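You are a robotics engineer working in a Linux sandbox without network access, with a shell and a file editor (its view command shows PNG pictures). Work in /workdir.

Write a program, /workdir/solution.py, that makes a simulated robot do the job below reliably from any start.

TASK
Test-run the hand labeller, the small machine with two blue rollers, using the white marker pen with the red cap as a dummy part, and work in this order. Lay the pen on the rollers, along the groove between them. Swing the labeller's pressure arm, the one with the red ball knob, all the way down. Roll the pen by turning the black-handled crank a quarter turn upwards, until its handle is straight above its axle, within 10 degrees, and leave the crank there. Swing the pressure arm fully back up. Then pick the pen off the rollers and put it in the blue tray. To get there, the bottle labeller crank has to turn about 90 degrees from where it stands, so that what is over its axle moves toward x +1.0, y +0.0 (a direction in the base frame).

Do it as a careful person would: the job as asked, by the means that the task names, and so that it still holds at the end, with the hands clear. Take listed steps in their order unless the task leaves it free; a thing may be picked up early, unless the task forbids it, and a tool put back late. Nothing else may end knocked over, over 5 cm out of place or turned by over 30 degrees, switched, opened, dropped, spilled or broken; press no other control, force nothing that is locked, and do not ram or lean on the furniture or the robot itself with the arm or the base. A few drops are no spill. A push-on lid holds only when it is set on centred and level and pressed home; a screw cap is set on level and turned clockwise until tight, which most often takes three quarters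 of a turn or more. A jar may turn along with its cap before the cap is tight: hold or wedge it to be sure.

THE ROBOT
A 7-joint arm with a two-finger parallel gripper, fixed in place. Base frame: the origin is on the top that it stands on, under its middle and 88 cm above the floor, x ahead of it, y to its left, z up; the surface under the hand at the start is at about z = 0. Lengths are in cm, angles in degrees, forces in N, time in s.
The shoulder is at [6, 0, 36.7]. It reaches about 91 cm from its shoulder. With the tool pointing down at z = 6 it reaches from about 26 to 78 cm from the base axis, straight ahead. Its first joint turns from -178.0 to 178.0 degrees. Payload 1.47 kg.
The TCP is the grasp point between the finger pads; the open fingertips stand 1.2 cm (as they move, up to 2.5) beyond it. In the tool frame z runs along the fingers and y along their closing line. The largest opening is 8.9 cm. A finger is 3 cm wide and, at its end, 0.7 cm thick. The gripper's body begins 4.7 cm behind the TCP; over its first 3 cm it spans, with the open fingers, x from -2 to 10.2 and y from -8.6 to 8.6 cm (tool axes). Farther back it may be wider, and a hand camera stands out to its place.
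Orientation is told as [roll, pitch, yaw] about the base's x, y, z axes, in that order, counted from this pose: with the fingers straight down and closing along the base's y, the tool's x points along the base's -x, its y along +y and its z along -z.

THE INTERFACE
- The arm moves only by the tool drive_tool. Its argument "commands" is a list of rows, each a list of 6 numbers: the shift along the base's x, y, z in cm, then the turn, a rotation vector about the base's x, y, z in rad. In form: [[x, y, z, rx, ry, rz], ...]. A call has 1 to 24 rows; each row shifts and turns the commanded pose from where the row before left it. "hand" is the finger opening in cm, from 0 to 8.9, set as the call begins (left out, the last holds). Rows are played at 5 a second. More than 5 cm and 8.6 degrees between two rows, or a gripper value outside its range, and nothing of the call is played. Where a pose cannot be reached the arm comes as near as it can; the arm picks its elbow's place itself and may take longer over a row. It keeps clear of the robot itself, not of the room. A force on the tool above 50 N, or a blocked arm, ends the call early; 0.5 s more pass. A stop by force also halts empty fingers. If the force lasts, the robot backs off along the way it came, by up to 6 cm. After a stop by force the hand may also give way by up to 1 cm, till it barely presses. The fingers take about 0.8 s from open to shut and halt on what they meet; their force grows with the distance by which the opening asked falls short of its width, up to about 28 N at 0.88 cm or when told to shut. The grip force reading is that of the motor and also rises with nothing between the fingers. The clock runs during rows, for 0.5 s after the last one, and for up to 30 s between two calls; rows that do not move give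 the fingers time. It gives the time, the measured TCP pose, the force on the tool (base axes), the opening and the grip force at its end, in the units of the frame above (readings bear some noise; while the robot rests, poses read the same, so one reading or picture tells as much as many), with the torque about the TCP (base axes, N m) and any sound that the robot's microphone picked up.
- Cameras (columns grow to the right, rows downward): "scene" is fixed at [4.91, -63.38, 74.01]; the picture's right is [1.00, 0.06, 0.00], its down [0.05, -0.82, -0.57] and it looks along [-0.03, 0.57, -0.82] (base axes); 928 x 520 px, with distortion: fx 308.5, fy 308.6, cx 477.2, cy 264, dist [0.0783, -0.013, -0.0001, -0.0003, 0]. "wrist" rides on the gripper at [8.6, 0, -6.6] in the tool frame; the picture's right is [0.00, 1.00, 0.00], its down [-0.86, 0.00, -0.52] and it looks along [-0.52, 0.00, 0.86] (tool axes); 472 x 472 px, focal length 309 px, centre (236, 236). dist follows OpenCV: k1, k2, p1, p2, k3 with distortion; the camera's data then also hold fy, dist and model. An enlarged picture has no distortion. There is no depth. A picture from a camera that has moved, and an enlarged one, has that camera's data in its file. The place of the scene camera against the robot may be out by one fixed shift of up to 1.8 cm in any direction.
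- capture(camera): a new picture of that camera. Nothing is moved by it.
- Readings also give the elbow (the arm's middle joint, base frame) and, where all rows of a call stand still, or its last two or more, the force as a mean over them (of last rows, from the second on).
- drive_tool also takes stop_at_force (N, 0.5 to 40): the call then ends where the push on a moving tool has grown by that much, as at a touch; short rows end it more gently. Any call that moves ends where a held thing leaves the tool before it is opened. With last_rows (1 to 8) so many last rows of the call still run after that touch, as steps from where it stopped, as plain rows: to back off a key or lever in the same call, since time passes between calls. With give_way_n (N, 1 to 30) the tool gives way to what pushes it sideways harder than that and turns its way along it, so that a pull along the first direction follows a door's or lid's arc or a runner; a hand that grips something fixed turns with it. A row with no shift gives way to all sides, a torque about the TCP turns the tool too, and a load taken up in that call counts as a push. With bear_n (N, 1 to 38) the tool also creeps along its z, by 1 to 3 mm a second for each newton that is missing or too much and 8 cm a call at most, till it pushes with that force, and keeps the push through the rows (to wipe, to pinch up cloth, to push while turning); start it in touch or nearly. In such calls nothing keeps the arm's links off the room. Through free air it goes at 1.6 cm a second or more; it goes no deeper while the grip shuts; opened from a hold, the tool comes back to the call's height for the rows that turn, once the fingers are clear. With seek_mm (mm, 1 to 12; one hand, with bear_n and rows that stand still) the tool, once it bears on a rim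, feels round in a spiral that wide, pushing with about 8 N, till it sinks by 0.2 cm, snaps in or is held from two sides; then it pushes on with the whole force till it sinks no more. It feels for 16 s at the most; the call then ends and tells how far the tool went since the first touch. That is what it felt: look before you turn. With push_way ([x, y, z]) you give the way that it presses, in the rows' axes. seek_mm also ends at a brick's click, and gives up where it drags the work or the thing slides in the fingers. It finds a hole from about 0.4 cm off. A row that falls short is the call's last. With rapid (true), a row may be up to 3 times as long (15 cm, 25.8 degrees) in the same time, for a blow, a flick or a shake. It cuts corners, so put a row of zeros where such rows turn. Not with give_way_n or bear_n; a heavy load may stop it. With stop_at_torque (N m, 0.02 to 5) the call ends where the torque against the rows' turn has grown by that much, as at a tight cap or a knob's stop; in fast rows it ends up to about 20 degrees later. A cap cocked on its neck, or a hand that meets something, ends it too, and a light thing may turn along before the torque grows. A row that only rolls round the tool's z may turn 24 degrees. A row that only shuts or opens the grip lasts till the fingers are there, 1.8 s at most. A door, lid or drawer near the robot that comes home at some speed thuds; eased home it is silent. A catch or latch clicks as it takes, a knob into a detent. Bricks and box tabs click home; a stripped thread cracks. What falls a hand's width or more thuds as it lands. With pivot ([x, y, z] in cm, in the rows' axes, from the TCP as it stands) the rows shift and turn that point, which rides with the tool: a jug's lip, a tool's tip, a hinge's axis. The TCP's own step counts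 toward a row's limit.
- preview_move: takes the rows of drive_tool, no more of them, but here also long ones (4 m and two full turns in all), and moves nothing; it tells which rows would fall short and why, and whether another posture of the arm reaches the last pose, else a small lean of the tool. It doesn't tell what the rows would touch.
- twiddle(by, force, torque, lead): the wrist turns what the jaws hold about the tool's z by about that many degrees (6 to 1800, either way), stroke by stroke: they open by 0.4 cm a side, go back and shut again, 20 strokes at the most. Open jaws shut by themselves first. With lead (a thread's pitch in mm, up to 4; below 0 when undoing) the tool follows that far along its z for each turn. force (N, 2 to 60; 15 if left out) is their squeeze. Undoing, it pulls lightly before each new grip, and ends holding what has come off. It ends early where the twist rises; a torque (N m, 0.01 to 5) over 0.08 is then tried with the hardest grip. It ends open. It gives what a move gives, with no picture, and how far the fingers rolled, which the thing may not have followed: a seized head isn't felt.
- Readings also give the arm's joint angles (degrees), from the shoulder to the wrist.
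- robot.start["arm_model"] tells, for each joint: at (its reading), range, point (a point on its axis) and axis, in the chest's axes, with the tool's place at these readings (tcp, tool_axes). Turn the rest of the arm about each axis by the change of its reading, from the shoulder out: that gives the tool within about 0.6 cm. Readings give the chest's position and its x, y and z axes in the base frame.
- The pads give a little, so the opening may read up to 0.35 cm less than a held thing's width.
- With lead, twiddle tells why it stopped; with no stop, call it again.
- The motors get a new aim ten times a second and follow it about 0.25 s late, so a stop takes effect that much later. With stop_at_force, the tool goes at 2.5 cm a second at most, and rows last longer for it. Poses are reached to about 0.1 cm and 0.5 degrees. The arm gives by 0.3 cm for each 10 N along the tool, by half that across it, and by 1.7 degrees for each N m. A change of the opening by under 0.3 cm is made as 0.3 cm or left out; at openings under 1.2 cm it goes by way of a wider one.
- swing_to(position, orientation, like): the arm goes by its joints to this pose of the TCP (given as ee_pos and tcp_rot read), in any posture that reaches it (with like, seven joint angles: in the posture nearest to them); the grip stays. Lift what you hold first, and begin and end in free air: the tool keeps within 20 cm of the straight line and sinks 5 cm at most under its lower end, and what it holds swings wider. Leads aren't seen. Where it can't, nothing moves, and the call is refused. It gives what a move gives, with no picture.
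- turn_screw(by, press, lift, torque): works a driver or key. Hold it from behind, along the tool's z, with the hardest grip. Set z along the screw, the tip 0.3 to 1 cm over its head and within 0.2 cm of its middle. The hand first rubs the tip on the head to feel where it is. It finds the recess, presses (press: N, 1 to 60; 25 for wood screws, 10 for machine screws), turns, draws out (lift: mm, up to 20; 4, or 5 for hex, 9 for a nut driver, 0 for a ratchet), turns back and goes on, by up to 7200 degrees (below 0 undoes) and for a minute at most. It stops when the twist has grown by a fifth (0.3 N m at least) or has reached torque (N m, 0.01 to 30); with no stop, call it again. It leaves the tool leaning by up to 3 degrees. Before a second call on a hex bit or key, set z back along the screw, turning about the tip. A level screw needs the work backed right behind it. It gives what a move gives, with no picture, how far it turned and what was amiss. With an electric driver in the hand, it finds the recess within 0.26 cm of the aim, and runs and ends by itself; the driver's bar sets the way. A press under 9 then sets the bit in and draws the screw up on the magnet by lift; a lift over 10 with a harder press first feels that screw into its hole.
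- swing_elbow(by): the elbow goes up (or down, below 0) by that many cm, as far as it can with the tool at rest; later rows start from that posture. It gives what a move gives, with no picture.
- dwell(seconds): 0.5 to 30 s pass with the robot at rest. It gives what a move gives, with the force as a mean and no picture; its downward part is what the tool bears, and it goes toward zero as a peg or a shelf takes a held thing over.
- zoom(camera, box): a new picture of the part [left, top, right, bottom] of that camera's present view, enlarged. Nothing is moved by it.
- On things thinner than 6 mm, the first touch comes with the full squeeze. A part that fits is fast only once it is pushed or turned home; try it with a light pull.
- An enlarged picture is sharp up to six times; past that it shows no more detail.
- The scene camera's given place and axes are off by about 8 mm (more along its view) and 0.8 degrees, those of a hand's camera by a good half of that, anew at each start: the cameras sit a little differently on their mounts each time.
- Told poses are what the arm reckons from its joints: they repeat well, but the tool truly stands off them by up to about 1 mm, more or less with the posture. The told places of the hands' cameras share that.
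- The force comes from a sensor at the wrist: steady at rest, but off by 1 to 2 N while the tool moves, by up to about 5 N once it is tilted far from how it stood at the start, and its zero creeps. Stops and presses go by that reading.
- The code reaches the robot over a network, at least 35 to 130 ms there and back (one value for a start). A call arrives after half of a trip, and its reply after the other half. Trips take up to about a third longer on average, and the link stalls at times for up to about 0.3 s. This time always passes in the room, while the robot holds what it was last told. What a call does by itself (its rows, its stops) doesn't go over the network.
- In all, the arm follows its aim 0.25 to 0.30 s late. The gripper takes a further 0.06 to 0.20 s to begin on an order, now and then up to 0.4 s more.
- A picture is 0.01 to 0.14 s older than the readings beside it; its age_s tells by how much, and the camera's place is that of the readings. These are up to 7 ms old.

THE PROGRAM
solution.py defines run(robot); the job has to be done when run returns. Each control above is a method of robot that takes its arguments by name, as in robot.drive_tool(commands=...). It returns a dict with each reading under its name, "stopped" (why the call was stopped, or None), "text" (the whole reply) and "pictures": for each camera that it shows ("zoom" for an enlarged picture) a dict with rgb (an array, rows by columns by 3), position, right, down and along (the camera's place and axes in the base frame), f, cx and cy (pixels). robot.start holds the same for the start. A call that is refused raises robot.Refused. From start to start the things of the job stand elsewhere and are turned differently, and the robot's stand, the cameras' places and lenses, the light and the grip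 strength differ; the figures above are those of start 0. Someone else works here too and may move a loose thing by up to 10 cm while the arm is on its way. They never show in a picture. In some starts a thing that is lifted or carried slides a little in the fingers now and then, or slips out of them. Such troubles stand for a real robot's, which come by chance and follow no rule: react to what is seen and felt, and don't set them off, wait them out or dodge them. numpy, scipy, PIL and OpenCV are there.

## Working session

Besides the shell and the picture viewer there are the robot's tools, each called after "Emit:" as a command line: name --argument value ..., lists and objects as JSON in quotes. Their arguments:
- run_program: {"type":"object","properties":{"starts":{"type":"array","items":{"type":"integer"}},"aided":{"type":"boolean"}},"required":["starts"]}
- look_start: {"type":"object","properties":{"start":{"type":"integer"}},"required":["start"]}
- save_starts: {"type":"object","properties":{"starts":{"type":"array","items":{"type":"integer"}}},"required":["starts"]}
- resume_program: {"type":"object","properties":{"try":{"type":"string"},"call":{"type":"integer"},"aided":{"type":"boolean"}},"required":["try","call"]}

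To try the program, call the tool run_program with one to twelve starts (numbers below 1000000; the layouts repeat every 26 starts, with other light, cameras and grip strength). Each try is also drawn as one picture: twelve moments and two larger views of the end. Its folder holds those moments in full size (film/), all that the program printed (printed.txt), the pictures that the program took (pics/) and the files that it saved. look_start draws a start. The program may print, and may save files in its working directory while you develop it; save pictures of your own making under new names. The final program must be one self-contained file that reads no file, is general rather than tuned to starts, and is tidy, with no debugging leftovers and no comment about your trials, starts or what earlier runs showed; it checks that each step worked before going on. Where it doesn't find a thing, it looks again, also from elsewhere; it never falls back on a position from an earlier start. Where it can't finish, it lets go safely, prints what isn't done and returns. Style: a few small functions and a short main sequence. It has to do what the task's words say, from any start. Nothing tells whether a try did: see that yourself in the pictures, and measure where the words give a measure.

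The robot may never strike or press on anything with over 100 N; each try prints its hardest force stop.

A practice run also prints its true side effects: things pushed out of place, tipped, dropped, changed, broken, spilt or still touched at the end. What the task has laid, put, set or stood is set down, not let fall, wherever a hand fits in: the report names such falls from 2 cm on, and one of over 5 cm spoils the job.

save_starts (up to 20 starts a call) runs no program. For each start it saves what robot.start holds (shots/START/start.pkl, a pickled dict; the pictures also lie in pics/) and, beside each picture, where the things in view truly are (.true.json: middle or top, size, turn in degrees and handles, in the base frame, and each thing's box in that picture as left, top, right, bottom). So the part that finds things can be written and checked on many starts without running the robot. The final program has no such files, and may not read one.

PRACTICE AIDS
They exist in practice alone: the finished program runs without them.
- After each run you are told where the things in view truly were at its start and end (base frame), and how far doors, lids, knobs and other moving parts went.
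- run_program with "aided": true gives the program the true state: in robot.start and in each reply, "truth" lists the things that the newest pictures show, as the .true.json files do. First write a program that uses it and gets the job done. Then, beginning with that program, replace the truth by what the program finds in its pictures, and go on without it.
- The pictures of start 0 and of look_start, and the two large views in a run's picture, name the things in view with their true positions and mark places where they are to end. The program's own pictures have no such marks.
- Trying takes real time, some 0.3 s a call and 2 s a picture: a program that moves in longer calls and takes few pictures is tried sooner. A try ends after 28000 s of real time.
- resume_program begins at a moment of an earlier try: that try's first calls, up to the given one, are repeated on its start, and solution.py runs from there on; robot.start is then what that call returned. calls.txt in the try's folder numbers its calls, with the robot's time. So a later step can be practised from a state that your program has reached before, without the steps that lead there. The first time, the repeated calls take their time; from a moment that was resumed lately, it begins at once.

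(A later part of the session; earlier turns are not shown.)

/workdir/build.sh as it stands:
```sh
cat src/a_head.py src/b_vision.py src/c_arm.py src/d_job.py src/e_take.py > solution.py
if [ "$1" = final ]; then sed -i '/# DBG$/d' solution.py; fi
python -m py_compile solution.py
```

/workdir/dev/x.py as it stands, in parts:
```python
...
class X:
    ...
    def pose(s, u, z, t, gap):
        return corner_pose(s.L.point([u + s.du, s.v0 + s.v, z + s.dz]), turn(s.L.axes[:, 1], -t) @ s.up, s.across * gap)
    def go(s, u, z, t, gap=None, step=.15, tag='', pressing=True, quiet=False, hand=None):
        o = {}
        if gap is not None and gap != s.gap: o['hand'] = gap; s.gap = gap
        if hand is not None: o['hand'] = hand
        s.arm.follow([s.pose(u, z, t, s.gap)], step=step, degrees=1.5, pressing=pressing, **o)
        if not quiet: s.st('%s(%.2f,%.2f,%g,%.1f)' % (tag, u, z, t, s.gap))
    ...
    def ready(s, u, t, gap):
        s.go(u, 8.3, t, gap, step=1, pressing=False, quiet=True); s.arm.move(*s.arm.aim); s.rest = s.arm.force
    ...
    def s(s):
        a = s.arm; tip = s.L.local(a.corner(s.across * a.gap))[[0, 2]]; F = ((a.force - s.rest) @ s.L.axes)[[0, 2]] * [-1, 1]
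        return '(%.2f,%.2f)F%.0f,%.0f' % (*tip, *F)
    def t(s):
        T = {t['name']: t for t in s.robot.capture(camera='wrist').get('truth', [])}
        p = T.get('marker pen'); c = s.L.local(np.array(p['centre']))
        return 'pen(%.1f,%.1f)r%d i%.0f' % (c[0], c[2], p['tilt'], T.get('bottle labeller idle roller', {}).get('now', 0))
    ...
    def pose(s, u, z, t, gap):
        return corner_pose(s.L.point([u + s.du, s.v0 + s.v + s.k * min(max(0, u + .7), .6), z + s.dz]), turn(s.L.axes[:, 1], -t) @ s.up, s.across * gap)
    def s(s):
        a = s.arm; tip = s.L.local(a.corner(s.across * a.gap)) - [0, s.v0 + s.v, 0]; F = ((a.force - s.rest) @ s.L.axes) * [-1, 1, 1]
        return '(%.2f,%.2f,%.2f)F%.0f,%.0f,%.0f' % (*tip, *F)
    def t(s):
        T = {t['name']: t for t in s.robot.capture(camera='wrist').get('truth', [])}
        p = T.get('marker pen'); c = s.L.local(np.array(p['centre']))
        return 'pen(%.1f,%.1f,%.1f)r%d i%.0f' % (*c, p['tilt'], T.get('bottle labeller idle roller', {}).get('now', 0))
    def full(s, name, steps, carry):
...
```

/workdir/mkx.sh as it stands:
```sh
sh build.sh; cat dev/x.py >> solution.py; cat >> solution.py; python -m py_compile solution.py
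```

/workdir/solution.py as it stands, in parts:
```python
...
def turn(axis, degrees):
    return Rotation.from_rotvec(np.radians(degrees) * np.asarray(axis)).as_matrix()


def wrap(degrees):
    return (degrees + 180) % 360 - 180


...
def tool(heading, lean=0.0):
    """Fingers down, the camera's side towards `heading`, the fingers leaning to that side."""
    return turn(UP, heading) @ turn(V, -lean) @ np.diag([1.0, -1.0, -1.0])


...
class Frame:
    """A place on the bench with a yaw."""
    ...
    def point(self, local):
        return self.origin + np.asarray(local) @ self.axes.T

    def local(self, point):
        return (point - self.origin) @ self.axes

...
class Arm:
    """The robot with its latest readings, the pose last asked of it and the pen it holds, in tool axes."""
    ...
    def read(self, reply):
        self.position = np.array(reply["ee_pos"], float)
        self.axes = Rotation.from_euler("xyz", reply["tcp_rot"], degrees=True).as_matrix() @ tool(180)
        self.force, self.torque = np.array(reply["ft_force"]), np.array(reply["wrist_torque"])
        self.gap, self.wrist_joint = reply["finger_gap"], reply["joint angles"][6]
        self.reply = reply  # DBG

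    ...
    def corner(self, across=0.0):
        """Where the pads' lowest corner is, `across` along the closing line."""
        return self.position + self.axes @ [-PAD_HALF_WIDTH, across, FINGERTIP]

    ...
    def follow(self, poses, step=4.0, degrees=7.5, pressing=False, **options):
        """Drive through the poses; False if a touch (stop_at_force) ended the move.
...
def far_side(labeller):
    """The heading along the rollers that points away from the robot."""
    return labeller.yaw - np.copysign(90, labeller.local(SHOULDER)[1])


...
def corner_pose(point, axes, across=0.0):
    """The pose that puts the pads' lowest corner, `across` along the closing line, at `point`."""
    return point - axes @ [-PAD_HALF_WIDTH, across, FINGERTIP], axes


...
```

```bash
cd /workdir && ls runs | tr '\n' ' '; for r in runs/00[2-9]_* runs/01*_*; do echo "== $r"; sed -n '/^def run/,$p' $r/solution.py | grep -v '^\s*$' | cut -c1-170 | tail -7; done | head -150
```

```text
002_start1 004_start0 005_start0 006_start0 007_start0 008_start0 009_start0 010_start0 011_start0 012_start0 013_start0 014_start0 015_start0 016_start0 017_start0 018_start0 019_start0 020_start0 021_start0 022_start0 023_start0 024_start0 025_start0 026_start0 027_start0 028_start0 029_start0 030_start0 031_start0 032_start0 033_start0 034_start0 035_start0 036_start0 037_start0 038_start0 039_start0 039_start1 040_start1 041_start19 041_start2 041_start24 041_start8 042_start2 043_start2 044_start2 045_start2 046_start2 047_start1 048_start1 049_start1 == runs/002_start1
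== runs/004_start0
    r=a.go([40,-40,18],ori(0,-35,0)); print(r['text']); snap('c')
    r=a.go([42,-52,22],ori(0,-15,40)); print(r['text']); snap('d')
    r=a.go([50,-56,16],ori(0,-20,75)); print(r['text']); snap('e')
    r=a.go([42,-48,26],ori(0,0,20)); 
    r=a.go([38,-47,14],ori(0,0,0)); print(r['text']); snap('f')
    print(robot.preview_move(commands=[[60,0,0,0,0,0]]))
    pickle.dump(pics,open('pics.pkl','wb'))
== runs/005_start0
        snap('f%g'%g,P-8*tz,110)
        snap('t%g'%g,P-1*tz,44)
    ty=np.array([0,0,0.])
    R=np.stack([np.cross(v,tz),v,tz],1)
    r=robot.swing_to(position=list(P),orientation=list(rpy(R))); print(r['text']); a.p,a.R=pose_of(r); a.last=r
    snap('s',P-8*tz,110); snap('st',P-1*tz,44)
    pickle.dump(pics,open('pics.pkl','wb'))
== runs/006_start0
    robot.zoom(camera='scene',box=[660,320,820,430])
    print(brief(a.go(a.p+[0,0,.15],R)))
    print(brief(robot.drive_tool(commands=[[0]*6]*3,hand=2.4)))
    show(robot,'released')
    print(brief(a.go([57,-40,11.5],R)))
    show(robot,'up')
    robot.zoom(camera='scene',box=[660,320,820,430])
== runs/007_start0
    show(robot,'up1')
    print(brief(a.go(a.p+[0,0,1.5],R,step=.5)))
    show(robot,'up2')
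    print(brief(a.go([45,-40,13],R,step=3)))
    show(robot,'out')
    print(brief(robot.dwell(seconds=10)))
    show(robot,'wait')
== runs/008_start0
        print(d-20,brief(path(a,[knob(d-k)-.4*z for k in(4,8,12,16,20)])))
    print(brief(path(a,[knob(d)-.4*z for d in range(4,-8,-1)],stop_at_force=10)))
    print(brief(robot.drive_tool(commands=[[0]*6],hand=6)))
    print(brief(a.go(a.p-8*z,R)))
    show(robot,'up',ALL)
    a.go([48,-40,30],tool(-90),hand=2.4); a.go([48,-40,13]); a.go([57,-40,12])
    show(robot,'end',ALL)
== runs/009_start0
        print(brief(robot.drive_tool(commands=[[0]*6]*4,hand=g1)))
        print(brief(a.go([57.0,-40+v,9.7],R,step=.2)))
        r=a.go([57.0,-40+v,11],R,step=.3); print(brief(r))
        show(robot,'up')
        if r['finger_gap']>1.45:
            a.go([57.0,-40+v,9.8],R,step=.3)
        robot.drive_tool(commands=[[0]*6]*2,hand=2.4); a.go([57.0,-40+v,10.6],R)
== runs/010_start0
        r=a.go([56.95,-40+v,11.5],R,step=.3); print(short(r))
        show(robot,'up'); robot.zoom(camera='scene',box=[660,320,800,400])
        r=robot.dwell(seconds=15); print(short(r)); show(robot,'later')
        if r['finger_gap']>.2:
            a.go([56.95,-40+v,10.15],R,step=.3)
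        robot.drive_tool(commands=[[0]*6]*2,hand=1.3); a.go([57.0,-40+v,10.6],R)
        show(robot,'back')
== runs/011_start0
        r=robot.dwell(seconds=.5); a.p=pose_of(r)[0]
        a.go([c[0],c[1],z],R,hand=2.3); r=robot.drive_tool(commands=[[0]*6]*2)
        print('--',z,g,r['ee_pos'][2],short(robot.drive_tool(commands=[[0]*6]*4,hand=g)))
        r=a.go([c[0],c[1],z+.8],R,step=.2); print(short(r))
        r=robot.dwell(seconds=4); print(short(r))
        if r['finger_gap']>1.25: a.go([c[0],c[1],z],R,step=.3)
        robot.drive_tool(commands=[[0]*6]*2,hand=2.3)
== runs/012_start0
        print(short(a.go([56.95,-40+v,9.7],R,step=.2)))
        r=a.go([56.95,-40+v,10.8],R,step=.3); print(short(r))
        r=robot.dwell(seconds=4); print(short(r))
        show(robot,'up',ALL)
        if r['finger_gap']>.2:
            a.go([56.95,-40+v,9.8 if r['finger_gap']>1 else 10.2],R,step=.3)
        robot.drive_tool(commands=[[0]*6]*2,hand=2.1); a.go([57.0,-40+v,10.6],R)
== runs/013_start0
            print('--',round(r['ee_pos'][2]-z0,2),short(q))
            if q['finger_gap']<1.2: 
                robot.drive_tool(commands=[[0]*6]*2,hand=2.3); break
            r=a.go(p+[0,0,z+.8],R,step=.2)
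            r=robot.dwell(seconds=3); print('     ',short(r))
            if r['finger_gap']>1.25: a.go(p+[0,0,z],R,step=.3)
            robot.drive_tool(commands=[[0]*6]*2,hand=2.3)
== runs/014_start0
            print('--',round(r['ee_pos'][2]-z0,2),short(q))
            if q['finger_gap']<1.2: 
                robot.drive_tool(commands=[[0]*6]*2,hand=2.6); break
            r=a.go(p+[0,0,z+.8],R,step=.2)
            r=robot.dwell(seconds=3); print('     ',short(r))
            if r['finger_gap']>1.25: a.go(p+[0,0,z],R,step=.3)
            robot.drive_tool(commands=[[0]*6]*2,hand=2.6)
== runs/015_start0
    h=np.array([0,-1.,0]); z=np.array([.64,0,-.77]); R=np.stack([h,np.cross(z,h),z],1)
    a.go(crank(0)-12*z,R,hand=4.5)
    a.go(crank(0)-1.0*z,R,step=2)
    robot.drive_tool(commands=[[0]*6]*2,hand=2.55)
    for d in range(0,90,10):
        path(a,[crank(d+k)-1.0*z for k in(5,10)])
        show(robot,'crank',('marker pen','bottle labeller crank','bottle labeller idle roller'))
== runs/016_start0
    st(robot,'above',a.last)
    st(robot,'pre',a.go([57.1,-40,9.2],R,step=.3))
    for i in range(8):
        st(robot,'push%d'%i,a.go(a.p+[.15,0,0],R))
    st(robot,'unload',a.go([a.last['ee_pos'][0],-40,9.95],R))
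    st(robot,'close',robot.drive_tool(commands=[[0]*6]*2,hand=0))
    st(robot,'lift',a.go([56.5,-40,12],R,step=.5))
== runs/017_start0
    for i in range(4):
        st(robot,'push%d'%i,a.go(a.p+[.2,0,0],R)); print(a.last['tcp_rot'])
    for g in (3.35,3.7,4.05):
        st(robot,'open',a.go(a.p+[.1,0,0],R,hand=g))
    st(robot,'unload',a.go([a.last['ee_pos'][0],-40,10.0],R))
    st(robot,'close',robot.drive_tool(commands=[[0]*6]*2,hand=0))
    st(robot,'lift',a.go([56.5,-40,12],R,step=.5))
== runs/018_start0
    st(robot,'pre',a.go([57.25,-40,9.4],R,step=.3))
    for i in range(7):
        st(robot,'push%d'%i,a.go(a.p+[.2,0,0],R))
    st(robot,'unload',a.go([a.p[0]-.3,-40,9.7],R))
    st(robot,'unload',a.go([a.p[0]-.2,-40,10.0],R))
    st(robot,'close',robot.drive_tool(commands=[[0]*6]*2,hand=0))
    st(robot,'lift',a.go([56.5,-40,12],R,step=.5))
== runs/019_start0
    for i in range(1,5):
        st(robot,'push%d'%i,a.go(tcp((-1.0+.2*i,6.75),2.0,3)))
    for t,u,z in ((5,-.2,6.85),(8,-.15,7.0),(11,-.1,7.15)):
        st(robot,'tilt%d'%t,a.go(tcp((u,z),t,3),tl(t)))
    st(robot,'back',a.go(tcp((-.5,7.15),11,3),tl(11)))
    st(robot,'close',robot.drive_tool(commands=[[0]*6]*2,hand=0))
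    st(robot,'lift',a.go([56.5,-40,12],step=.5))sed: can't read runs/002_start1/solution.py: No such file or directory
```

```bash
cd /workdir && head -5 runs/049_start1/printed.txt | cut -c1-260; sh mkx.sh <<'E'
def run(robot):
    x = X(robot, 2); x.k = 0
    def show(tag): print(tag, x.s(), x.t())
    def seq(name, steps):
        out = [name, x.t()]
        for st in steps:
            x.go(*st, quiet=True, step=.2); out += ['|', x.s(), x.t()]
        print(' '.join(out))
    def fwd():
        x.ready(-1.15, 2.3, 3.0); x.k = .5
        seq('fwd', [(-1.15, 6.85, 2.3), (-.25, 6.85, 2.3)]); x.go(-.9, 7.7, 4, quiet=True); x.k = 0
    # closed fingers over the top
    x.ready(-1.5, 3, 0.0)
    seq('R2closed', [(-1.5, 7.25, 3), (-.6, 7.3, 3), (0.2, 7.35, 3), (1.0, 7.35, 3), (1.0, 8.2, 3)])
    x.ready(-1.5, 3, 0.0)
    seq('R2closed', [(-1.5, 7.25, 3), (1.0, 7.35, 3), (1.0, 8.2, 3)])
    x.ready(-.9, 6, 2.0)
    seq('R2open', [(-.9, 7.1, 6), (-.3, 7.15, 6), (0, 7.3, 7), (.5, 7.4, 9), (1.0, 7.4, 11), (1.0, 8.2, 11)])
    x.ready(-.85, 2, 3.2)
    seq('R1', [(-.85, 6.95, 2), (-.85, 6.95, 1.5, 2.7), (-.85, 6.95, 1, 2.2), (-.85, 6.95, 1, 1.9), (-.85, 8, 1)])
E
```

```text
A-0.25 pen(-0.1,0.0,6.8)r157 i-122 (-0.63,-0.02,7.10)F8,1,6 pen(-0.0,0.0,7.1)r174 i-167 > (0.01,0.25,7.36)F0,-0,0 pen(0.8,0.2,7.7)r117 i-258 shut 1.68 OK pen(1.2,0.2,9.9)r99 i-304
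   stop: stopped in row 10: the force on the tool changed by as much as was asked; the commanded pose now lies on the row's line, as far along as the tool got [ 57.03 -39.94   9.68] [-0.2 -0.1  1.1]
   stop: stopped in row 4: the held thing left the tool; the commanded pose is now the measured one [ 58.1  -39.8   11.78] [-0.5 -0.4 -0.2]
A-0.4 pen(-0.0,0.0,6.6)r110 i-332 (-0.66,-0.06,7.11)F7,1,6 pen(0.2,0.1,6.9)r78 i-370 > (-0.46,-0.03,7.48)F6,-1,4 pen(0.3,0.1,7.1)r85 i-378 shut 0.00 FAIL pen(-0.0,0.1,6.7)r74 i-387
   stop: stopped in row 4: the held thing left the tool; the commanded pose is now the measured one [ 58.15 -39.79  11.61] [ 0.3  0.2 -0.1]
```

Emit:
resume_program --try "041_start2" --call 110 --aided true

```text
start 2: the program ran to its end; ended at 224 s after 51 calls; force stops 0; side effects: none; picture: runs/050_start2/film.png
truly, at the start (base frame, cm): marker pen middle [46.1, 43.9, 0.9], turned -25.0 degrees; bottle labeller rollers top [40.0, 57.0, 6.7], turned 0.0 degrees; bottle labeller pressure arm middle [40.0, 64.2, 20.6], turned to -0.0 degrees (shut 0.0, open 85.0); bottle labeller crank middle [43.8, 54.0, 6.0], turned to 90.0 degrees (shut 0.0, open 360.0); catch tray middle [85.0, -3.4, 2.5], turned -22.0 degrees; vial crimper lever middle [17.4, 52.8, 30.0], turned to -0.0 degrees (shut 0.0, open 70.0); vial crimper ram middle [11.0, 54.5, 16.6], slid to -0.0 (shut 0.0, open 4.5); bottle cap middle [21.0, 20.0, 9.3], turned -115.0 degrees; bottle cap middle [30.0, 28.0, 9.3], turned 29.0 degrees; uncrimped vial middle [4.8, 27.3, 3.2], turned -69.0 degrees; desiccant canister middle [16.5, 35.8, 1.0], turned -17.0 degrees; desiccant canister middle [20.9, 36.1, 1.0], turned -72.0 degrees; uncrimped vial middle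 [-0.9, 27.3, 3.2], turned -138.0 degrees; pill bottle middle [21.0, 20.0, 4.9], turned -115.0 degrees; uncrimped vial middle [4.6, 20.7, 3.2], turned -76.0 degrees; pill bottle middle [30.0, 28.0, 4.9], turned 29.0 degrees
truly, at the end (base frame, cm): marker pen middle [40.4, 56.9, 6.8], turned 180.0 degrees; bottle labeller rollers top [40.0, 57.0, 6.7], turned 0.0 degrees; bottle labeller pressure arm middle [40.0, 64.2, 20.6], turned to 0.0 degrees (shut 0.0, open 85.0); bottle labeller crank middle [43.8, 54.9, 6.9], turned to 178.9 degrees (shut 0.0, open 360.0); catch tray middle [85.0, -3.4, 2.5], turned -22.0 degrees; bottle labeller idle roller middle [40.0, 59.1, 6.0], turned to -0.6 degrees (shut 0.0, open 360.0); label roll middle [40.0, 71.5, 5.0], turned -126.0 degrees; desiccant canister middle [25.4, 36.0, 1.0], turned 106.0 degrees; vial crimper ram middle [11.0, 54.5, 16.6], slid to -0.0 (shut 0.0, open 4.5); desiccant canister middle [20.9, 36.1, 1.0], turned -72.0 degrees; syrup filler stroke dial middle [66.9, 70.5, 9.0], turned to 90.0 degrees (shut 0.0, open 180.0); vial crimper lever middle [17.4, 52.8, 30.0], turned to -0.0 degrees (shut 0.0, open 70.0); bottle cap middle [30.0, 28.0, 9.3], turned 29.0 degrees; pill bottle middle [30.0, 28.0, 4.9], turned 29.0 degrees; desiccant canister middle [16.5, 35.8, 1.0], turned -17.0 degrees; pill bottle middle [39.0, 20.0, 4.9], turned 50.0 degrees
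truly, parts that move: bottle labeller pressure arm turns from 0 (shut) to 85 (open) degrees: -0 at the start, -0 to -0 on the way, 0 at the end; bottle labeller crank turns from 0 (shut) to 360 (open) degrees: 90 at the start, 90 to 182.1 on the way, 178.9 at the end; vial crimper lever turns from 0 (shut) to 70 (open) degrees: -0 at the start, -0 to -0 on the way, -0 at the end; vial crimper ram slides from 0 (shut) to 45 (open) mm: -0 at the start, -0 to -0 on the way, -0 at the end; bottle labeller idle roller turns from 0 (shut) to 360 (open) degrees: -64.1 at the start, -64.1 to 1.3 on the way, -0.6 at the end; syrup filler stroke dial turns from 0 (shut) to 180 (open) degrees: 90 at the start, 90 to 90 on the way, 90 at the end
R2closed pen(0.0,0.0,6.7)r73 i-64 | (-1.45,-0.01,7.43)F1,0,3 pen(0.0,0.0,6.7)r73 i-64 | (-1.13,-0.04,7.36)F11,3,7 pen(0.0,0.0,6.6)r75 i-64 | (0.31,0.05,7.66)F2,2,6 pen(-0.1,-0.0,6.6)r120 i-36 | (1.12,-0.03,7.44)F-0,0,3 pen(-0.2,-0.0,6.6)r127 i-32 | (1.05,0.04,8.17)F0,-0,-0 pen(-0.2,-0.0,6.6)r128 i-34
R2closed pen(-0.2,-0.0,6.6)r128 i-34 | (-1.38,-0.05,7.42)F1,1,3 pen(-0.2,-0.0,6.6)r127 i-34 | (1.07,-0.02,7.51)F-1,0,4 pen(-0.2,-0.0,6.6)r129 i-34 | (0.99,-0.00,8.19)F0,0,-0 pen(-0.2,-0.0,6.6)r127 i-34
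R2open pen(-0.2,-0.0,6.6)r127 i-34 | (-0.83,-0.12,7.39)F1,1,4 pen(-0.2,-0.0,6.6)r127 i-35 | (-0.62,-0.09,7.27)F7,2,5 pen(-0.2,-0.1,6.6)r128 i-36 | (-0.56,-0.11,7.32)F9,2,4 pen(-0.2,-0.1,6.6)r131 i-34 | (-0.51,-0.20,7.35)F17,4,8 pen(-0.1,-0.1,6.7)r134 i-33 | (-0.48,-0.28,7.40)F23,6,11 pen(-0.1,-0.2,6.7)r136 i-34 | (1.03,-0.02,8.17)F0,-0,0 pen(-0.2,-0.3,6.8)r156 i-12
R1 pen(-0.2,-0.3,6.8)r156 i-12 | (-0.76,-0.11,7.27)F1,-0,4 pen(-0.2,-0.3,6.8)r157 i-14 | (-0.59,-0.11,7.37)F-2,-1,4 pen(-0.2,-0.3,6.8)r143 i-0 | (-0.51,-0.08,7.45)F-1,0,6 pen(-0.2,-0.3,6.8)r142 i1 | (-0.57,-0.10,7.38)F-1,0,6 pen(-0.2,-0.3,6.8)r146 i0 | (-0.80,0.02,7.99)F0,-0,0 pen(-0.2,-0.3,6.8)r146 i-1
```

```bash
cd /workdir && cat >> dev/x.py <<'E'
    def reset(s):
        k, s.k = s.k, 0
        s.go(-1.5, 8.0, 3, 0.0, step=1, pressing=False, quiet=True)
        s.arm.follow([s.pose(-1.5, 7.3, 3, 0), s.pose(1.0, 7.35, 3, 0), s.pose(1.0, 8.3, 3, 0)], step=.25)
        s.k = k
E
sh mkx.sh <<'E'
def run(robot):
    x = X(robot, 2); x.k = .5
    A = lambda u0, u: [(u0, 6.85, 2.3, 3.0), (u, 6.85, 2.3)]
    import builtins
    for i in range(10):
        u0 = (-1.15, -.95)[i % 2]
        print(x.t(), end=' R '); x.reset()
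        x.full('A%g' % u0, A(u0, -.2), [(-.15, 7.15, 4), (.1, 7.35, 5)])
E
sed -i 's/print("   stop:".*/pass/' solution.py
```

```text
(no output)
```

Emit:
resume_program --try "041_start2" --call 110 --aided true

```text
start 2: the program ran to its end; ended at 367 s after 156 calls; force stops 0; side effects: labeller idler was changed; labeller arm is still touched; picture: runs/051_start2/film.png
truly, at the start (base frame, cm): marker pen middle [46.1, 43.9, 0.9], turned -25.0 degrees; bottle labeller rollers top [40.0, 57.0, 6.7], turned 0.0 degrees; bottle labeller pressure arm middle [40.0, 64.2, 20.6], turned to -0.0 degrees (shut 0.0, open 85.0); bottle labeller crank middle [43.8, 54.0, 6.0], turned to 90.0 degrees (shut 0.0, open 360.0); catch tray middle [85.0, -3.4, 2.5], turned -22.0 degrees; vial crimper lever middle [17.4, 52.8, 30.0], turned to -0.0 degrees (shut 0.0, open 70.0); vial crimper ram middle [11.0, 54.5, 16.6], slid to -0.0 (shut 0.0, open 4.5); bottle cap middle [21.0, 20.0, 9.3], turned -115.0 degrees; bottle cap middle [30.0, 28.0, 9.3], turned 29.0 degrees; uncrimped vial middle [4.8, 27.3, 3.2], turned -69.0 degrees; desiccant canister middle [16.5, 35.8, 1.0], turned -17.0 degrees; desiccant canister middle [20.9, 36.1, 1.0], turned -72.0 degrees; uncrimped vial middle [-0.9, 27.3, 3.2], turned -138.0 degrees; pill bottle middle [21.0, 20.0, 4.9], turned -115.0 degrees; uncrimped vial middle [4.6, 20.7, 3.2], turned -76.0 degrees; pill bottle middle [30.0, 28.0, 4.9], turned 29.0 degrees
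truly, at the end (base frame, cm): marker pen middle [40.2, 57.0, 6.9], turned 180.0 degrees; bottle labeller rollers top [40.0, 57.0, 6.7], turned 0.0 degrees; bottle labeller pressure arm middle [40.0, 64.2, 20.6], turned to -0.0 degrees (shut 0.0, open 85.0); bottle labeller crank middle [43.8, 54.8, 6.9], turned to 173.9 degrees (shut 0.0, open 360.0); catch tray middle [85.0, -3.4, 2.5], turned -22.0 degrees; bottle labeller idle roller middle [40.0, 59.1, 6.0], turned to -209.7 degrees (shut 0.0, open 360.0); label roll middle [40.0, 71.5, 5.0], turned -126.0 degrees; desiccant canister middle [25.4, 36.0, 1.0], turned 106.0 degrees; vial crimper ram middle [11.0, 54.5, 16.6], slid to -0.0 (shut 0.0, open 4.5); vial crimper lever middle [17.4, 52.8, 30.0], turned to -0.0 degrees (shut 0.0, open 70.0); syrup filler stroke dial middle [66.9, 70.5, 9.0], turned to 90.0 degrees (shut 0.0, open 180.0); desiccant canister middle [20.9, 36.1, 1.0], turned -72.0 degrees; bottle cap middle [30.0, 28.0, 9.3], turned 29.0 degrees; pill bottle middle [30.0, 28.0, 4.9], turned 29.0 degrees; pill bottle middle [39.0, 20.0, 4.9], turned 50.0 degrees; bottle cap middle [21.0, 20.0, 9.3], turned -115.0 degrees
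truly, parts that move: bottle labeller pressure arm turns from 0 (shut) to 85 (open) degrees: -0 at the start, -0 to -0 on the way, -0 at the end; bottle labeller crank turns from 0 (shut) to 360 (open) degrees: 90 at the start, 90 to 182.1 on the way, 173.9 at the end; vial crimper lever turns from 0 (shut) to 70 (open) degrees: -0 at the start, -0 to -0 on the way, -0 at the end; vial crimper ram slides from 0 (shut) to 45 (open) mm: -0 at the start, -0 to -0 on the way, -0 at the end; bottle labeller idle roller turns from 0 (shut) to 360 (open) degrees: -64.1 at the start, -209.7 to 49.2 on the way, -209.7 at the end; syrup filler stroke dial turns from 0 (shut) to 180 (open) degrees: 90 at the start, 90 to 90 on the way, 90 at the end
pen(0.0,0.0,6.7)r73 i-64 R A-1.15 pen(-0.1,-0.0,6.7)r87 i-60 (-0.63,-0.05,7.28)F8,0,10 pen(0.0,0.0,6.8)r69 i-81 > (-0.54,-0.04,7.28)F8,-1,4 pen(0.0,0.0,6.6)r79 i-68 shut 0.00 FAIL pen(-0.1,-0.0,6.6)r108 i-63
pen(-0.1,-0.0,6.6)r108 i-63 R A-0.95 pen(-0.1,-0.0,6.7)r123 i-60 (-0.58,0.01,7.23)F9,1,9 pen(-0.1,-0.0,6.6)r118 i-70 > (-0.47,-0.00,7.38)F9,-1,5 pen(-0.2,-0.0,6.6)r132 i-61 shut 0.00 FAIL pen(-0.2,-0.1,6.7)r124 i-76
pen(-0.2,-0.1,6.7)r124 i-76 R A-1.15 pen(-0.2,-0.1,6.7)r128 i-73 (-0.63,-0.10,7.19)F7,0,8 pen(0.0,-0.1,6.8)r104 i-98 > (-0.52,-0.08,7.41)F9,-0,5 pen(0.0,0.0,6.9)r112 i-100 shut 0.00 FAIL pen(-0.1,-0.0,6.9)r69 i24
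pen(-0.1,-0.0,6.9)r69 i24 R A-0.95 pen(0.0,0.0,6.9)r54 i27 (-0.63,-0.04,7.26)F8,2,8 pen(-0.1,-0.0,7.0)r73 i3 > (-0.45,-0.06,7.35)F8,0,4 pen(0.0,0.0,6.8)r49 i26 shut 0.00 FAIL pen(0.0,0.0,6.8)r10 i49
pen(0.0,0.0,6.8)r10 i49 R A-1.15 pen(0.0,-0.1,6.8)r2 i44 (-0.60,-0.01,7.24)F7,-1,6 pen(0.1,-0.1,7.0)r18 i26 > (-0.48,0.01,7.41)F10,0,5 pen(0.2,0.0,7.1)r14 i19 shut 0.00 FAIL pen(0.0,0.0,6.9)r37 i-1
pen(0.0,0.0,6.9)r37 i-1 R A-0.95 pen(0.0,-0.1,6.8)r2 i44 (-0.61,-0.03,7.22)F8,1,8 pen(0.1,-0.1,7.0)r20 i24 > (-0.49,-0.03,7.45)F8,-0,4 pen(0.2,-0.1,7.1)r12 i20 shut 0.00 FAIL pen(0.0,-0.1,6.9)r36 i-7
pen(0.0,-0.1,6.9)r36 i-7 R A-1.15 pen(0.0,-0.1,6.8)r3 i5 (-0.62,-0.11,7.25)F7,-1,7 pen(0.1,-0.1,6.9)r8 i-11 > (-0.48,-0.11,7.43)F9,-0,5 pen(0.1,-0.1,6.9)r1 i-10 shut 0.00 FAIL pen(0.0,-0.1,6.9)r35 i-37
pen(0.0,-0.1,6.9)r35 i-37 R A-0.95 pen(0.0,-0.1,6.9)r4 i-24 (-0.61,-0.03,7.21)F10,1,9 pen(0.0,-0.1,6.8)r9 i-41 > (-0.52,0.02,7.31)F10,-1,4 pen(0.1,-0.1,6.9)r3 i-38 shut 0.00 FAIL pen(0.0,-0.1,6.9)r45 i-69
pen(0.0,-0.1,6.9)r45 i-69 R A-1.15 pen(0.0,-0.1,6.8)r20 i-63 (-0.59,-0.05,7.20)F8,-0,8 pen(0.1,-0.1,7.1)r51 i-101 > (-0.42,0.01,7.50)F8,-1,5 pen(0.3,-0.1,7.4)r52 i-116 shut 1.55 OK pen(1.3,0.3,8.9)r54 i-178
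pen(-0.1,-0.0,7.0)r60 i-171 R A-0.95 pen(0.0,-0.1,6.8)r21 i-150 (-0.56,-0.03,7.21)F11,3,9 pen(0.0,-0.1,6.8)r24 i-158 > (-0.43,0.03,7.36)F7,-1,4 pen(0.0,-0.1,6.8)r14 i-152 shut 0.00 FAIL pen(-0.1,-0.1,6.9)r75 i-210
```

```bash
cd /workdir && for r in 011 013 014; do echo == $r; sed -n '/^def run/,$p' runs/${r}_start0/solution.py | grep -E "for |R=" | cut -c1-150;  cut -c1-110 runs/${r}_start0/printed.txt | head -24; done
```

```text
== 011
    a=Arm(robot); R=a.R; c=a.p.copy()
    for z,g in ((3.45,0),(3.55,0),(3.62,0),(3.7,0),(3.78,0),(3.62,1.2),(3.7,1.2),(3.78,1.2)):
table p [40.23, -47.11, 2.46] F [0.1, 0.3, 0.2] gap 2.28 gf 1  the force on the tool 
-- 3.45 0 3.42 p [40.22, -47.11, 3.41] F [0.3, 0.1, 0.1] gap 1.60 gf 28 
p [40.21, -47.13, 4.21] F [-0.1, 0.1, -0.1] gap 1.60 gf 28 
p [40.22, -47.14, 4.2] F [-0.2, 0.1, -0.2] gap 1.60 gf 28 
-- 3.55 0 3.54 p [40.22, -47.15, 3.53] F [0.0, 0.1, 0.2] gap 1.53 gf 28 
p [40.2, -47.12, 4.34] F [0.3, -0.1, -0.2] gap 1.53 gf 28 
p [40.2, -47.12, 4.33] F [0.5, 0.1, 0.0] gap 1.53 gf 28 
-- 3.62 0 3.59 p [40.31, -47.27, 4.06] F [-0.7, -0.6, 5.9] gap 0.00 gf 23 
p [40.2, -47.02, 4.38] F [-0.2, 0.7, -0.3] gap 0.00 gf 22 
p [40.21, -47.06, 4.41] F [-0.1, 0.4, -0.2] gap 0.00 gf 23 
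-- 3.7 0 3.73 p [40.32, -47.25, 4.06] F [-0.5, -0.2, 4.8] gap 0.00 gf 22 
p [40.23, -47.09, 4.37] F [0.2, 0.2, 0.2] gap 0.00 gf 22  the held thing left th
p [40.19, -47.1, 4.39] F [0.0, 0.2, -0.1] gap 0.00 gf 23 
-- 3.78 0 3.75 p [40.31, -47.23, 4.07] F [-0.9, 0.3, 4.0] gap 0.00 gf 21 
p [40.16, -47.09, 4.13] F [-0.2, 0.1, -0.1] gap 0.00 gf 23  the held thing left th
p [40.21, -47.09, 4.15] F [-0.2, 0.1, 0.0] gap 0.00 gf 23 
-- 3.62 1.2 3.6 p [40.17, -47.15, 3.74] F [-0.1, 0.1, 2.4] gap 1.29 gf 1  the held thing left th
p [40.12, -47.19, 4.58] F [-0.3, 0.0, 0.0] gap 1.22 gf 0 
p [40.13, -47.18, 4.56] F [-0.4, 0.1, 0.2] gap 1.22 gf 0 
-- 3.7 1.2 3.66 p [40.31, -47.28, 3.99] F [0.4, -1.6, 4.3] gap 1.19 gf 1 
p [40.23, -47.09, 4.5] F [0.5, -0.3, 0.2] gap 1.19 gf 0 
p [40.24, -47.1, 4.5] F [0.3, -0.2, 0.1] gap 1.19 gf 0 
-- 3.78 1.2 3.77 p [40.23, -47.13, 3.82] F [-0.3, -0.6, 1.7] gap 1.19 gf 0 
p [40.22, -47.06, 4.55] F [-0.5, 0.2, 0.4] gap 1.19 gf 0 
== 013
    for lean in (15,30,45):
        R=tool(168,lean); p=c-(2.3*R[:,2]-1.3*R[:,0]); p[2]=0
        r=robot.dwell(seconds=.5); a.p,a.R=pose_of(r)
        for dz in (.86,1.05,1.15,1.25,1.35):
LEAN 15 table p [39.63, -47.0, 2.77] F [-0.6, 0.1, -0.1] gap 2.28 gf 0 
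-- 0.82 p [39.6, -46.99, 3.59] F [-0.4, 0.1, -0.2] gap 1.63 gf 28 
      p [39.61, -47.02, 4.38] F [-0.3, 0.3, -0.5] gap 1.63 gf 28 
-- 1.14 p [39.69, -47.26, 4.35] F [-0.9, -0.2, 7.1] gap 0.00 gf 22 
LEAN 30 table p [40.13, -46.93, 4.39] F [-0.1, -0.3, 0.9] gap 2.31 gf 0 
-- 0.86 p [40.22, -47.14, 5.24] F [-0.2, 0.2, 0.5] gap 0.00 gf 23 
SHORT time: 46.2
ee_pos: [40.54, -47.14, 5.08]
tcp_rot: [-0.2, 38.7, -12.3]
ft_force: [-0.7, 0.6, -0.6]
wrist_torque: [-0.06, -0.03, 0.03]
finger_gap: 2.28
finger_force: 0.1
joint angles: [-43.8, 85.5, -5.2, 26.2, -15.5, 101.2, 148.0]
elbow: [27.09, -20.82, 33.8]
out of reach, approached as far as the arm can: row 2 (row 2: the arm is stretched; short by 0.4 cm and 6.0 de
joints allow a turn about the tool's z of: [30.0, -320.0]
chest position: [-0.01, -0.0, 36.69]
chest axes: [[1.0, 0.0001, 0.0], [-0.0001, 1.0, 0.0], [0.0, 0.0, 1.0]]
SHORT time: 48.6
ee_pos: [40.33, -46.73, 4.42]
tcp_rot: [-0.1, 39.9, -11.8]
ft_force: [0.2, -0.7, 1.8]
wrist_torque: [-0.06, -0.03, 0.0]
== 014
    for lean in (20,30,42):
        R=tool(-12,lean); p=c-(2.3*R[:,2]-1.3*R[:,0]); p[2]=0
        r=robot.dwell(seconds=.5); a.p,a.R=pose_of(r)
        for dz in (.9,1.05,1.13,1.21,1.29,1.37):
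LEAN 20 table p [40.67, -47.23, 2.84] F [0.2, 0.3, 0.9] gap 2.55 gf 0 
-- 0.88 p [40.64, -47.16, 3.71] F [0.1, 0.0, 0.3] gap 1.63 gf 27 
      p [40.67, -47.11, 4.53] F [0.6, -0.1, 0.0] gap 1.63 gf 29 
-- 1.07 p [40.65, -47.2, 3.9] F [0.3, -0.2, 0.4] gap 1.53 gf 28 
      p [40.67, -47.17, 4.67] F [0.4, 0.1, 0.0] gap 1.53 gf 28 
-- 1.14 p [40.73, -47.38, 4.42] F [-0.6, 1.2, 6.9] gap 0.00 gf 22 
LEAN 30 table p [40.12, -46.95, 4.35] F [0.2, -0.6, 1.4] gap 2.58 gf 0 
-- 0.86 p [40.23, -47.15, 5.31] F [0.2, 0.1, 0.1] gap 0.00 gf 23 
LEAN 42 table p [39.67, -46.99, 2.87] F [0.1, 0.3, 0.6] gap 2.58 gf 0 
-- 0.93 p [39.66, -46.94, 3.79] F [0.4, 0.2, 0.5] gap 1.60 gf 28 
      p [39.65, -47.0, 4.55] F [0.3, -0.2, 0.3] gap 1.60 gf 29 
-- 0.98 p [39.63, -46.97, 3.84] F [0.2, -0.1, 0.5] gap 1.56 gf 28 
      p [39.66, -47.0, 4.65] F [-0.2, -0.4, 0.5] gap 1.56 gf 28 
-- 1.07 p [39.64, -46.97, 3.93] F [0.2, 0.0, 0.8] gap 1.53 gf 28 
      p [39.65, -46.99, 4.74] F [0.2, -0.3, 0.5] gap 1.53 gf 28 
-- 1.29 p [39.75, -47.05, 4.45] F [-0.6, 1.1, 5.8] gap 0.00 gf 22 
```

```bash
cd /workdir && cat > dev/x.py <<'E'

KNOWN = {2: ((40.1, 57.07, 89.82), (-.44, .24, .54, .1, -.16, -.07)), 24: ((57., 59.86, .48), (-.78, .34, .65, -.05, -.08, -.29)),
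         1: ((57.03, -40.05, -.25), (-.3, -.59, .22, .09, -.1, .19))}
class X:
    def __init__(s, robot, start):
        s.robot = robot; s.arm = Arm(robot); s.arm.read(robot.dwell(seconds=.5)); s.arm.aim = s.arm.position, s.arm.axes
        s.L = Frame(*KNOWN[start][0]); s.arm.mount = np.array(KNOWN[start][1]); s.gap = 3.0; s.v = 0; s.setup(0, 0)
        s.rest, s.rest_t = s.arm.force, s.arm.torque
    def setup(s, lean, yaw):
        h = far_side(s.L); s.up = tool(h - yaw * np.sign(wrap(h - s.L.yaw)), lean)
        s.across = -np.sign(s.up[:, 1] @ s.L.axes[:, 0]) / 2
        s.v0 = -np.sign(s.up[:, 0] @ s.L.axes[:, 1]) * (1.5 if lean == 0 else 0.0)
    def pose(s, u, z, t, gap):
        return corner_pose(s.L.point([u, s.v0 + s.v, z]), turn(s.L.axes[:, 1], -t) @ s.up, s.across * gap)
    def go(s, u, z, t, gap=None, step=.15, pressing=True, **o):
        if gap is not None and gap != s.gap: o['hand'] = gap; s.gap = gap
        s.aim = [u, z, t]
        return s.arm.follow([s.pose(u, z, t, s.gap)], step=step, degrees=1.5 if step < .9 else 6, pressing=pressing, **o)
    def by(s, du=0, dz=0, dt=0, dg=0, **o):
        s.go(s.aim[0] + du, s.aim[1] + dz, s.aim[2] + dt, round(s.gap + dg, 2), **o)
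    def ready(s, u, t, gap, z=7.9):
        s.go(u, z, t, gap, step=1, pressing=False); s.arm.read(s.robot.dwell(seconds=.5)); s.rest, s.rest_t = s.arm.force, s.arm.torque
    def F(s): return ((s.arm.force - s.rest) @ s.L.axes) * [-1, 1, 1]
    def tip(s): return s.L.local(s.arm.corner(s.across * s.arm.gap)) - [0, s.v0 + s.v, 0]
    def back(s):
        a = s.arm; r = a.corner(s.across * a.gap) - a.position
        return -(((a.torque - s.rest_t) * 100 - np.cross(r, a.force - s.rest)) @ s.L.axes[:, 1]) / (2.07 - s.tip()[0])
    def s(s):
        return '(%.2f,%.2f)F%.0f,%.0f,%.0f b%.1f' % (*s.tip()[[0, 2]], *s.F(), s.back())
    def truth(s):
        return {t['name']: t for t in s.robot.capture(camera='wrist').get('truth', [])}
    def t(s):
        T = s.truth(); p = T.get('marker pen'); c = s.L.local(np.array(p['centre']))
        return 'p(%.1f,%.1f)r%d i%.0f' % (c[0], c[2], p['tilt'], T.get('bottle labeller idle roller', {}).get('now', 0))
    def bear(s, i, f, k=.04, most=.2):
        for _ in range(8):
            m = f - s.F()[i]
            if m < .8: break
            d = min(k * m, most); s.by(du=d * (i == 0), dz=-d * (i == 2))
    def reset(s):
        up = s.up, s.across, s.v0; s.setup(0, 0)
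        s.go(-1.0, 8.2, 3, 0.0, step=1, pressing=False)
        s.arm.follow([s.pose(-1.0, 7.45, 3, 0), s.pose(1.0, 7.45, 3, 0), s.pose(1.0, 8.4, 4, 0)], step=.25)
        s.up, s.across, s.v0 = up
E
sh mkx.sh <<'E'
def run(robot):
    x = X(robot, 1)
    for lean, yaw in ((0, 0), (25, 0), (25, 11), (35, 11)):
        x.setup(lean, yaw); x.ready(-1.5, 0, 3.0, z=8.4)
        x.go(2.0, 8.4, 0, step=.2, stop_at_force=2.5); print('clear', lean, yaw, x.L.local(x.arm.position).round(2), x.s())
        x.go(-1.5, 8.4, 0, step=1)
    for t, fz, fu in ((0, 4, 3), (1, 4, 3), (0, 3, 2)):
        x.setup(25, 11); x.ready(-.85, t, 2.1); print('--', t, fz, fu, x.t())
        x.by(dz=-.5, step=.25); x.bear(2, fz); print('down', x.s(), x.t())
        x.bear(0, fu, k=.06); print('push', x.s(), x.t())
        for i in range(4):
            x.by(dg=.3); print('open', x.gap, x.s(), x.t())
        x.go(-.9, 7.7, 3); x.reset()
E
sed -i 's/print("   stop:".*/pass/' solution.py
```

```text
(no output)
```

Emit:
resume_program --try "040_start1" --call 83 --aided true

```text
start 1: the program ran to its end; ended at 234 s after 86 calls; force stops 0; side effects: labeller idler was changed; picture: runs/052_start1/film.png
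truly, at the start (base frame, cm): marker pen middle [34.3, -43.0, 0.9], turned 123.0 degrees; bottle labeller rollers top [57.0, -40.0, 6.7], turned -90.0 degrees; bottle labeller pressure arm middle [64.2, -40.0, 20.6], turned to -0.0 degrees (shut 0.0, open 85.0); bottle labeller crank middle [54.0, -43.8, 6.0], turned to 90.0 degrees (shut 0.0, open 360.0); catch tray middle [17.9, -77.8, 2.5], turned 162.0 degrees; bottle cap middle [28.0, -30.0, 9.3], turned -61.0 degrees; pill bottle middle [20.0, -39.0, 4.9], turned -40.0 degrees; vial crimper lever middle [52.8, -17.4, 30.0], turned to -0.0 degrees (shut 0.0, open 70.0); bottle cap middle [20.0, -21.0, 9.3], turned 155.0 degrees; pill bottle middle [28.0, -30.0, 4.9], turned -61.0 degrees; pill bottle middle [20.0, -21.0, 4.9], turned 155.0 degrees
truly, at the end (base frame, cm): marker pen middle [56.9, -39.8, 6.8], turned 90.0 degrees; bottle labeller rollers top [57.0, -40.0, 6.7], turned -90.0 degrees; bottle labeller pressure arm middle [64.2, -40.0, 20.6], turned to -0.0 degrees (shut 0.0, open 85.0); bottle labeller crank middle [54.9, -43.8, 6.9], turned to 179.7 degrees (shut 0.0, open 360.0); catch tray middle [17.9, -77.8, 2.5], turned 162.0 degrees; bottle labeller idle roller middle [59.1, -40.0, 6.0], turned to -274.6 degrees (shut 0.0, open 360.0); label roll middle [71.5, -40.0, 5.0], turned 144.0 degrees; desiccant canister middle [36.0, -25.4, 1.0], turned 16.0 degrees; syrup filler stroke dial middle [70.5, -66.9, 9.0], turned to 90.0 degrees (shut 0.0, open 180.0); vial crimper ram middle [54.5, -11.0, 16.6], slid to -0.0 (shut 0.0, open 4.5); vial crimper lever middle [52.8, -17.4, 30.0], turned to -0.0 degrees (shut 0.0, open 70.0); bottle cap middle [28.0, -30.0, 9.3], turned -61.0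 degrees; pill bottle middle [28.0, -30.0, 4.9], turned -61.0 degrees; desiccant canister middle [35.8, -16.5, 1.0], turned -107.0 degrees; pill bottle middle [20.0, -39.0, 4.9], turned -40.0 degrees; bottle cap middle [20.0, -21.0, 9.3], turned 155.0 degrees
truly, parts that move: bottle labeller pressure arm turns from 0 (shut) to 85 (open) degrees: -0 at the start, -0 to -0 on the way, -0 at the end; bottle labeller crank turns from 0 (shut) to 360 (open) degrees: 90 at the start, 90 to 180.3 on the way, 179.7 at the end; vial crimper lever turns from 0 (shut) to 70 (open) degrees: -0 at the start, -0 to -0 on the way, -0 at the end; bottle labeller idle roller turns from 0 (shut) to 360 (open) degrees: -121.9 at the start, -274.6 to -121.7 on the way, -274.6 at the end; vial crimper ram slides from 0 (shut) to 45 (open) mm: -0 at the start, -0 to -0 on the way, -0 at the end; syrup filler stroke dial turns from 0 (shut) to 180 (open) degrees: 90 at the start, 90 to 90 on the way, 90 at the end
clear 0 0 [ 0.46  0.02 10.87] (-1.02,8.39)F1,0,0 b3.2
clear 25 0 [ 0.41 -0.3  11.24] (-1.07,8.36)F-0,-0,0 b0.1
clear 25 11 [ 0.98  0.06 11.24] (-0.54,8.36)F0,-0,-0 b2.3
clear 35 11 [ 1.4   0.41 11.33] (-0.01,8.43)F0,0,-0 b0.3
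-- 0 4 3 p(-0.1,6.8)r157 i-122
down (-0.81,7.27)F1,0,3 b2.3 p(-0.1,6.8)r157 i-122
push (-0.62,7.26)F2,0,4 b2.8 p(-0.1,6.8)r156 i-124
open 2.4 (-0.63,7.26)F3,-0,5 b3.4 p(-0.1,6.8)r156 i-131
open 2.7 (-0.67,7.29)F3,-1,4 b4.7 p(-0.2,6.9)r158 i-141
open 3.0 (-0.60,7.21)F0,-1,3 b3.1 p(-0.1,6.8)r157 i-160
open 3.3 (-0.59,7.19)F2,-1,3 b3.1 p(-0.1,6.8)r156 i-160
-- 1 4 3 p(-0.1,6.8)r156 i-159
down (-0.82,7.24)F2,0,4 b4.5 p(-0.1,6.8)r156 i-159
push (-0.62,7.23)F3,1,5 b3.4 p(-0.1,6.8)r155 i-161
open 2.4 (-0.71,7.24)F4,0,5 b5.6 p(-0.1,6.9)r162 i-171
open 2.7 (-0.59,7.30)F1,-1,5 b5.6 p(-0.1,6.9)r159 i-197
open 3.0 (-0.63,7.17)F1,-2,3 b2.0 p(-0.1,6.9)r162 i-212
open 3.3 (-0.63,7.16)F3,-1,4 b1.8 p(-0.1,6.9)r164 i-214
-- 0 3 2 p(-0.1,6.8)r155 i-216
down (-0.78,7.29)F0,-0,3 b2.5 p(-0.1,6.8)r156 i-216
push (-0.57,7.33)F2,0,4 b2.7 p(-0.1,6.8)r155 i-220
open 2.4 (-0.61,7.32)F2,1,5 b2.6 p(-0.1,6.9)r158 i-227
open 2.7 (-0.54,7.35)F0,-1,4 b3.5 p(-0.1,6.9)r160 i-253
open 3.0 (-0.61,7.27)F0,-1,4 b3.9 p(-0.1,6.9)r165 i-263
open 3.3 (-0.60,7.26)F3,-0,4 b4.0 p(-0.1,6.9)r166 i-265
```

```bash
cd /workdir && sh mkx.sh <<'E'
def run(robot):
    x = X(robot, 1)
    for t, fz, fu in ((.5, 4, 6), (.5, 6, 6), (.5, 4, 5), (.5, 6, 8), (1.5, 4, 6)):
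        x.setup(30, 14); x.ready(-.85, t, 2.1); print('--', t, fz, fu, x.t())
        x.by(dz=-.5, step=.25); x.bear(2, fz)
        x.bear(0, fu, k=.06); print('push', x.s(), x.t())
        for i in range(3):
            x.by(dg=.3); a = x.s(); x.bear(0, fu, k=.06, most=.12) if x.tip()[0] < -.3 else None; print('open', x.gap, a, x.s(), x.t())
            if x.tip()[0] > -.2: break
        x.go(-.9, 7.7, 3); x.reset()
E
sed -i 's/print("   stop:".*/pass/' solution.py
```

```text
(no output)
```

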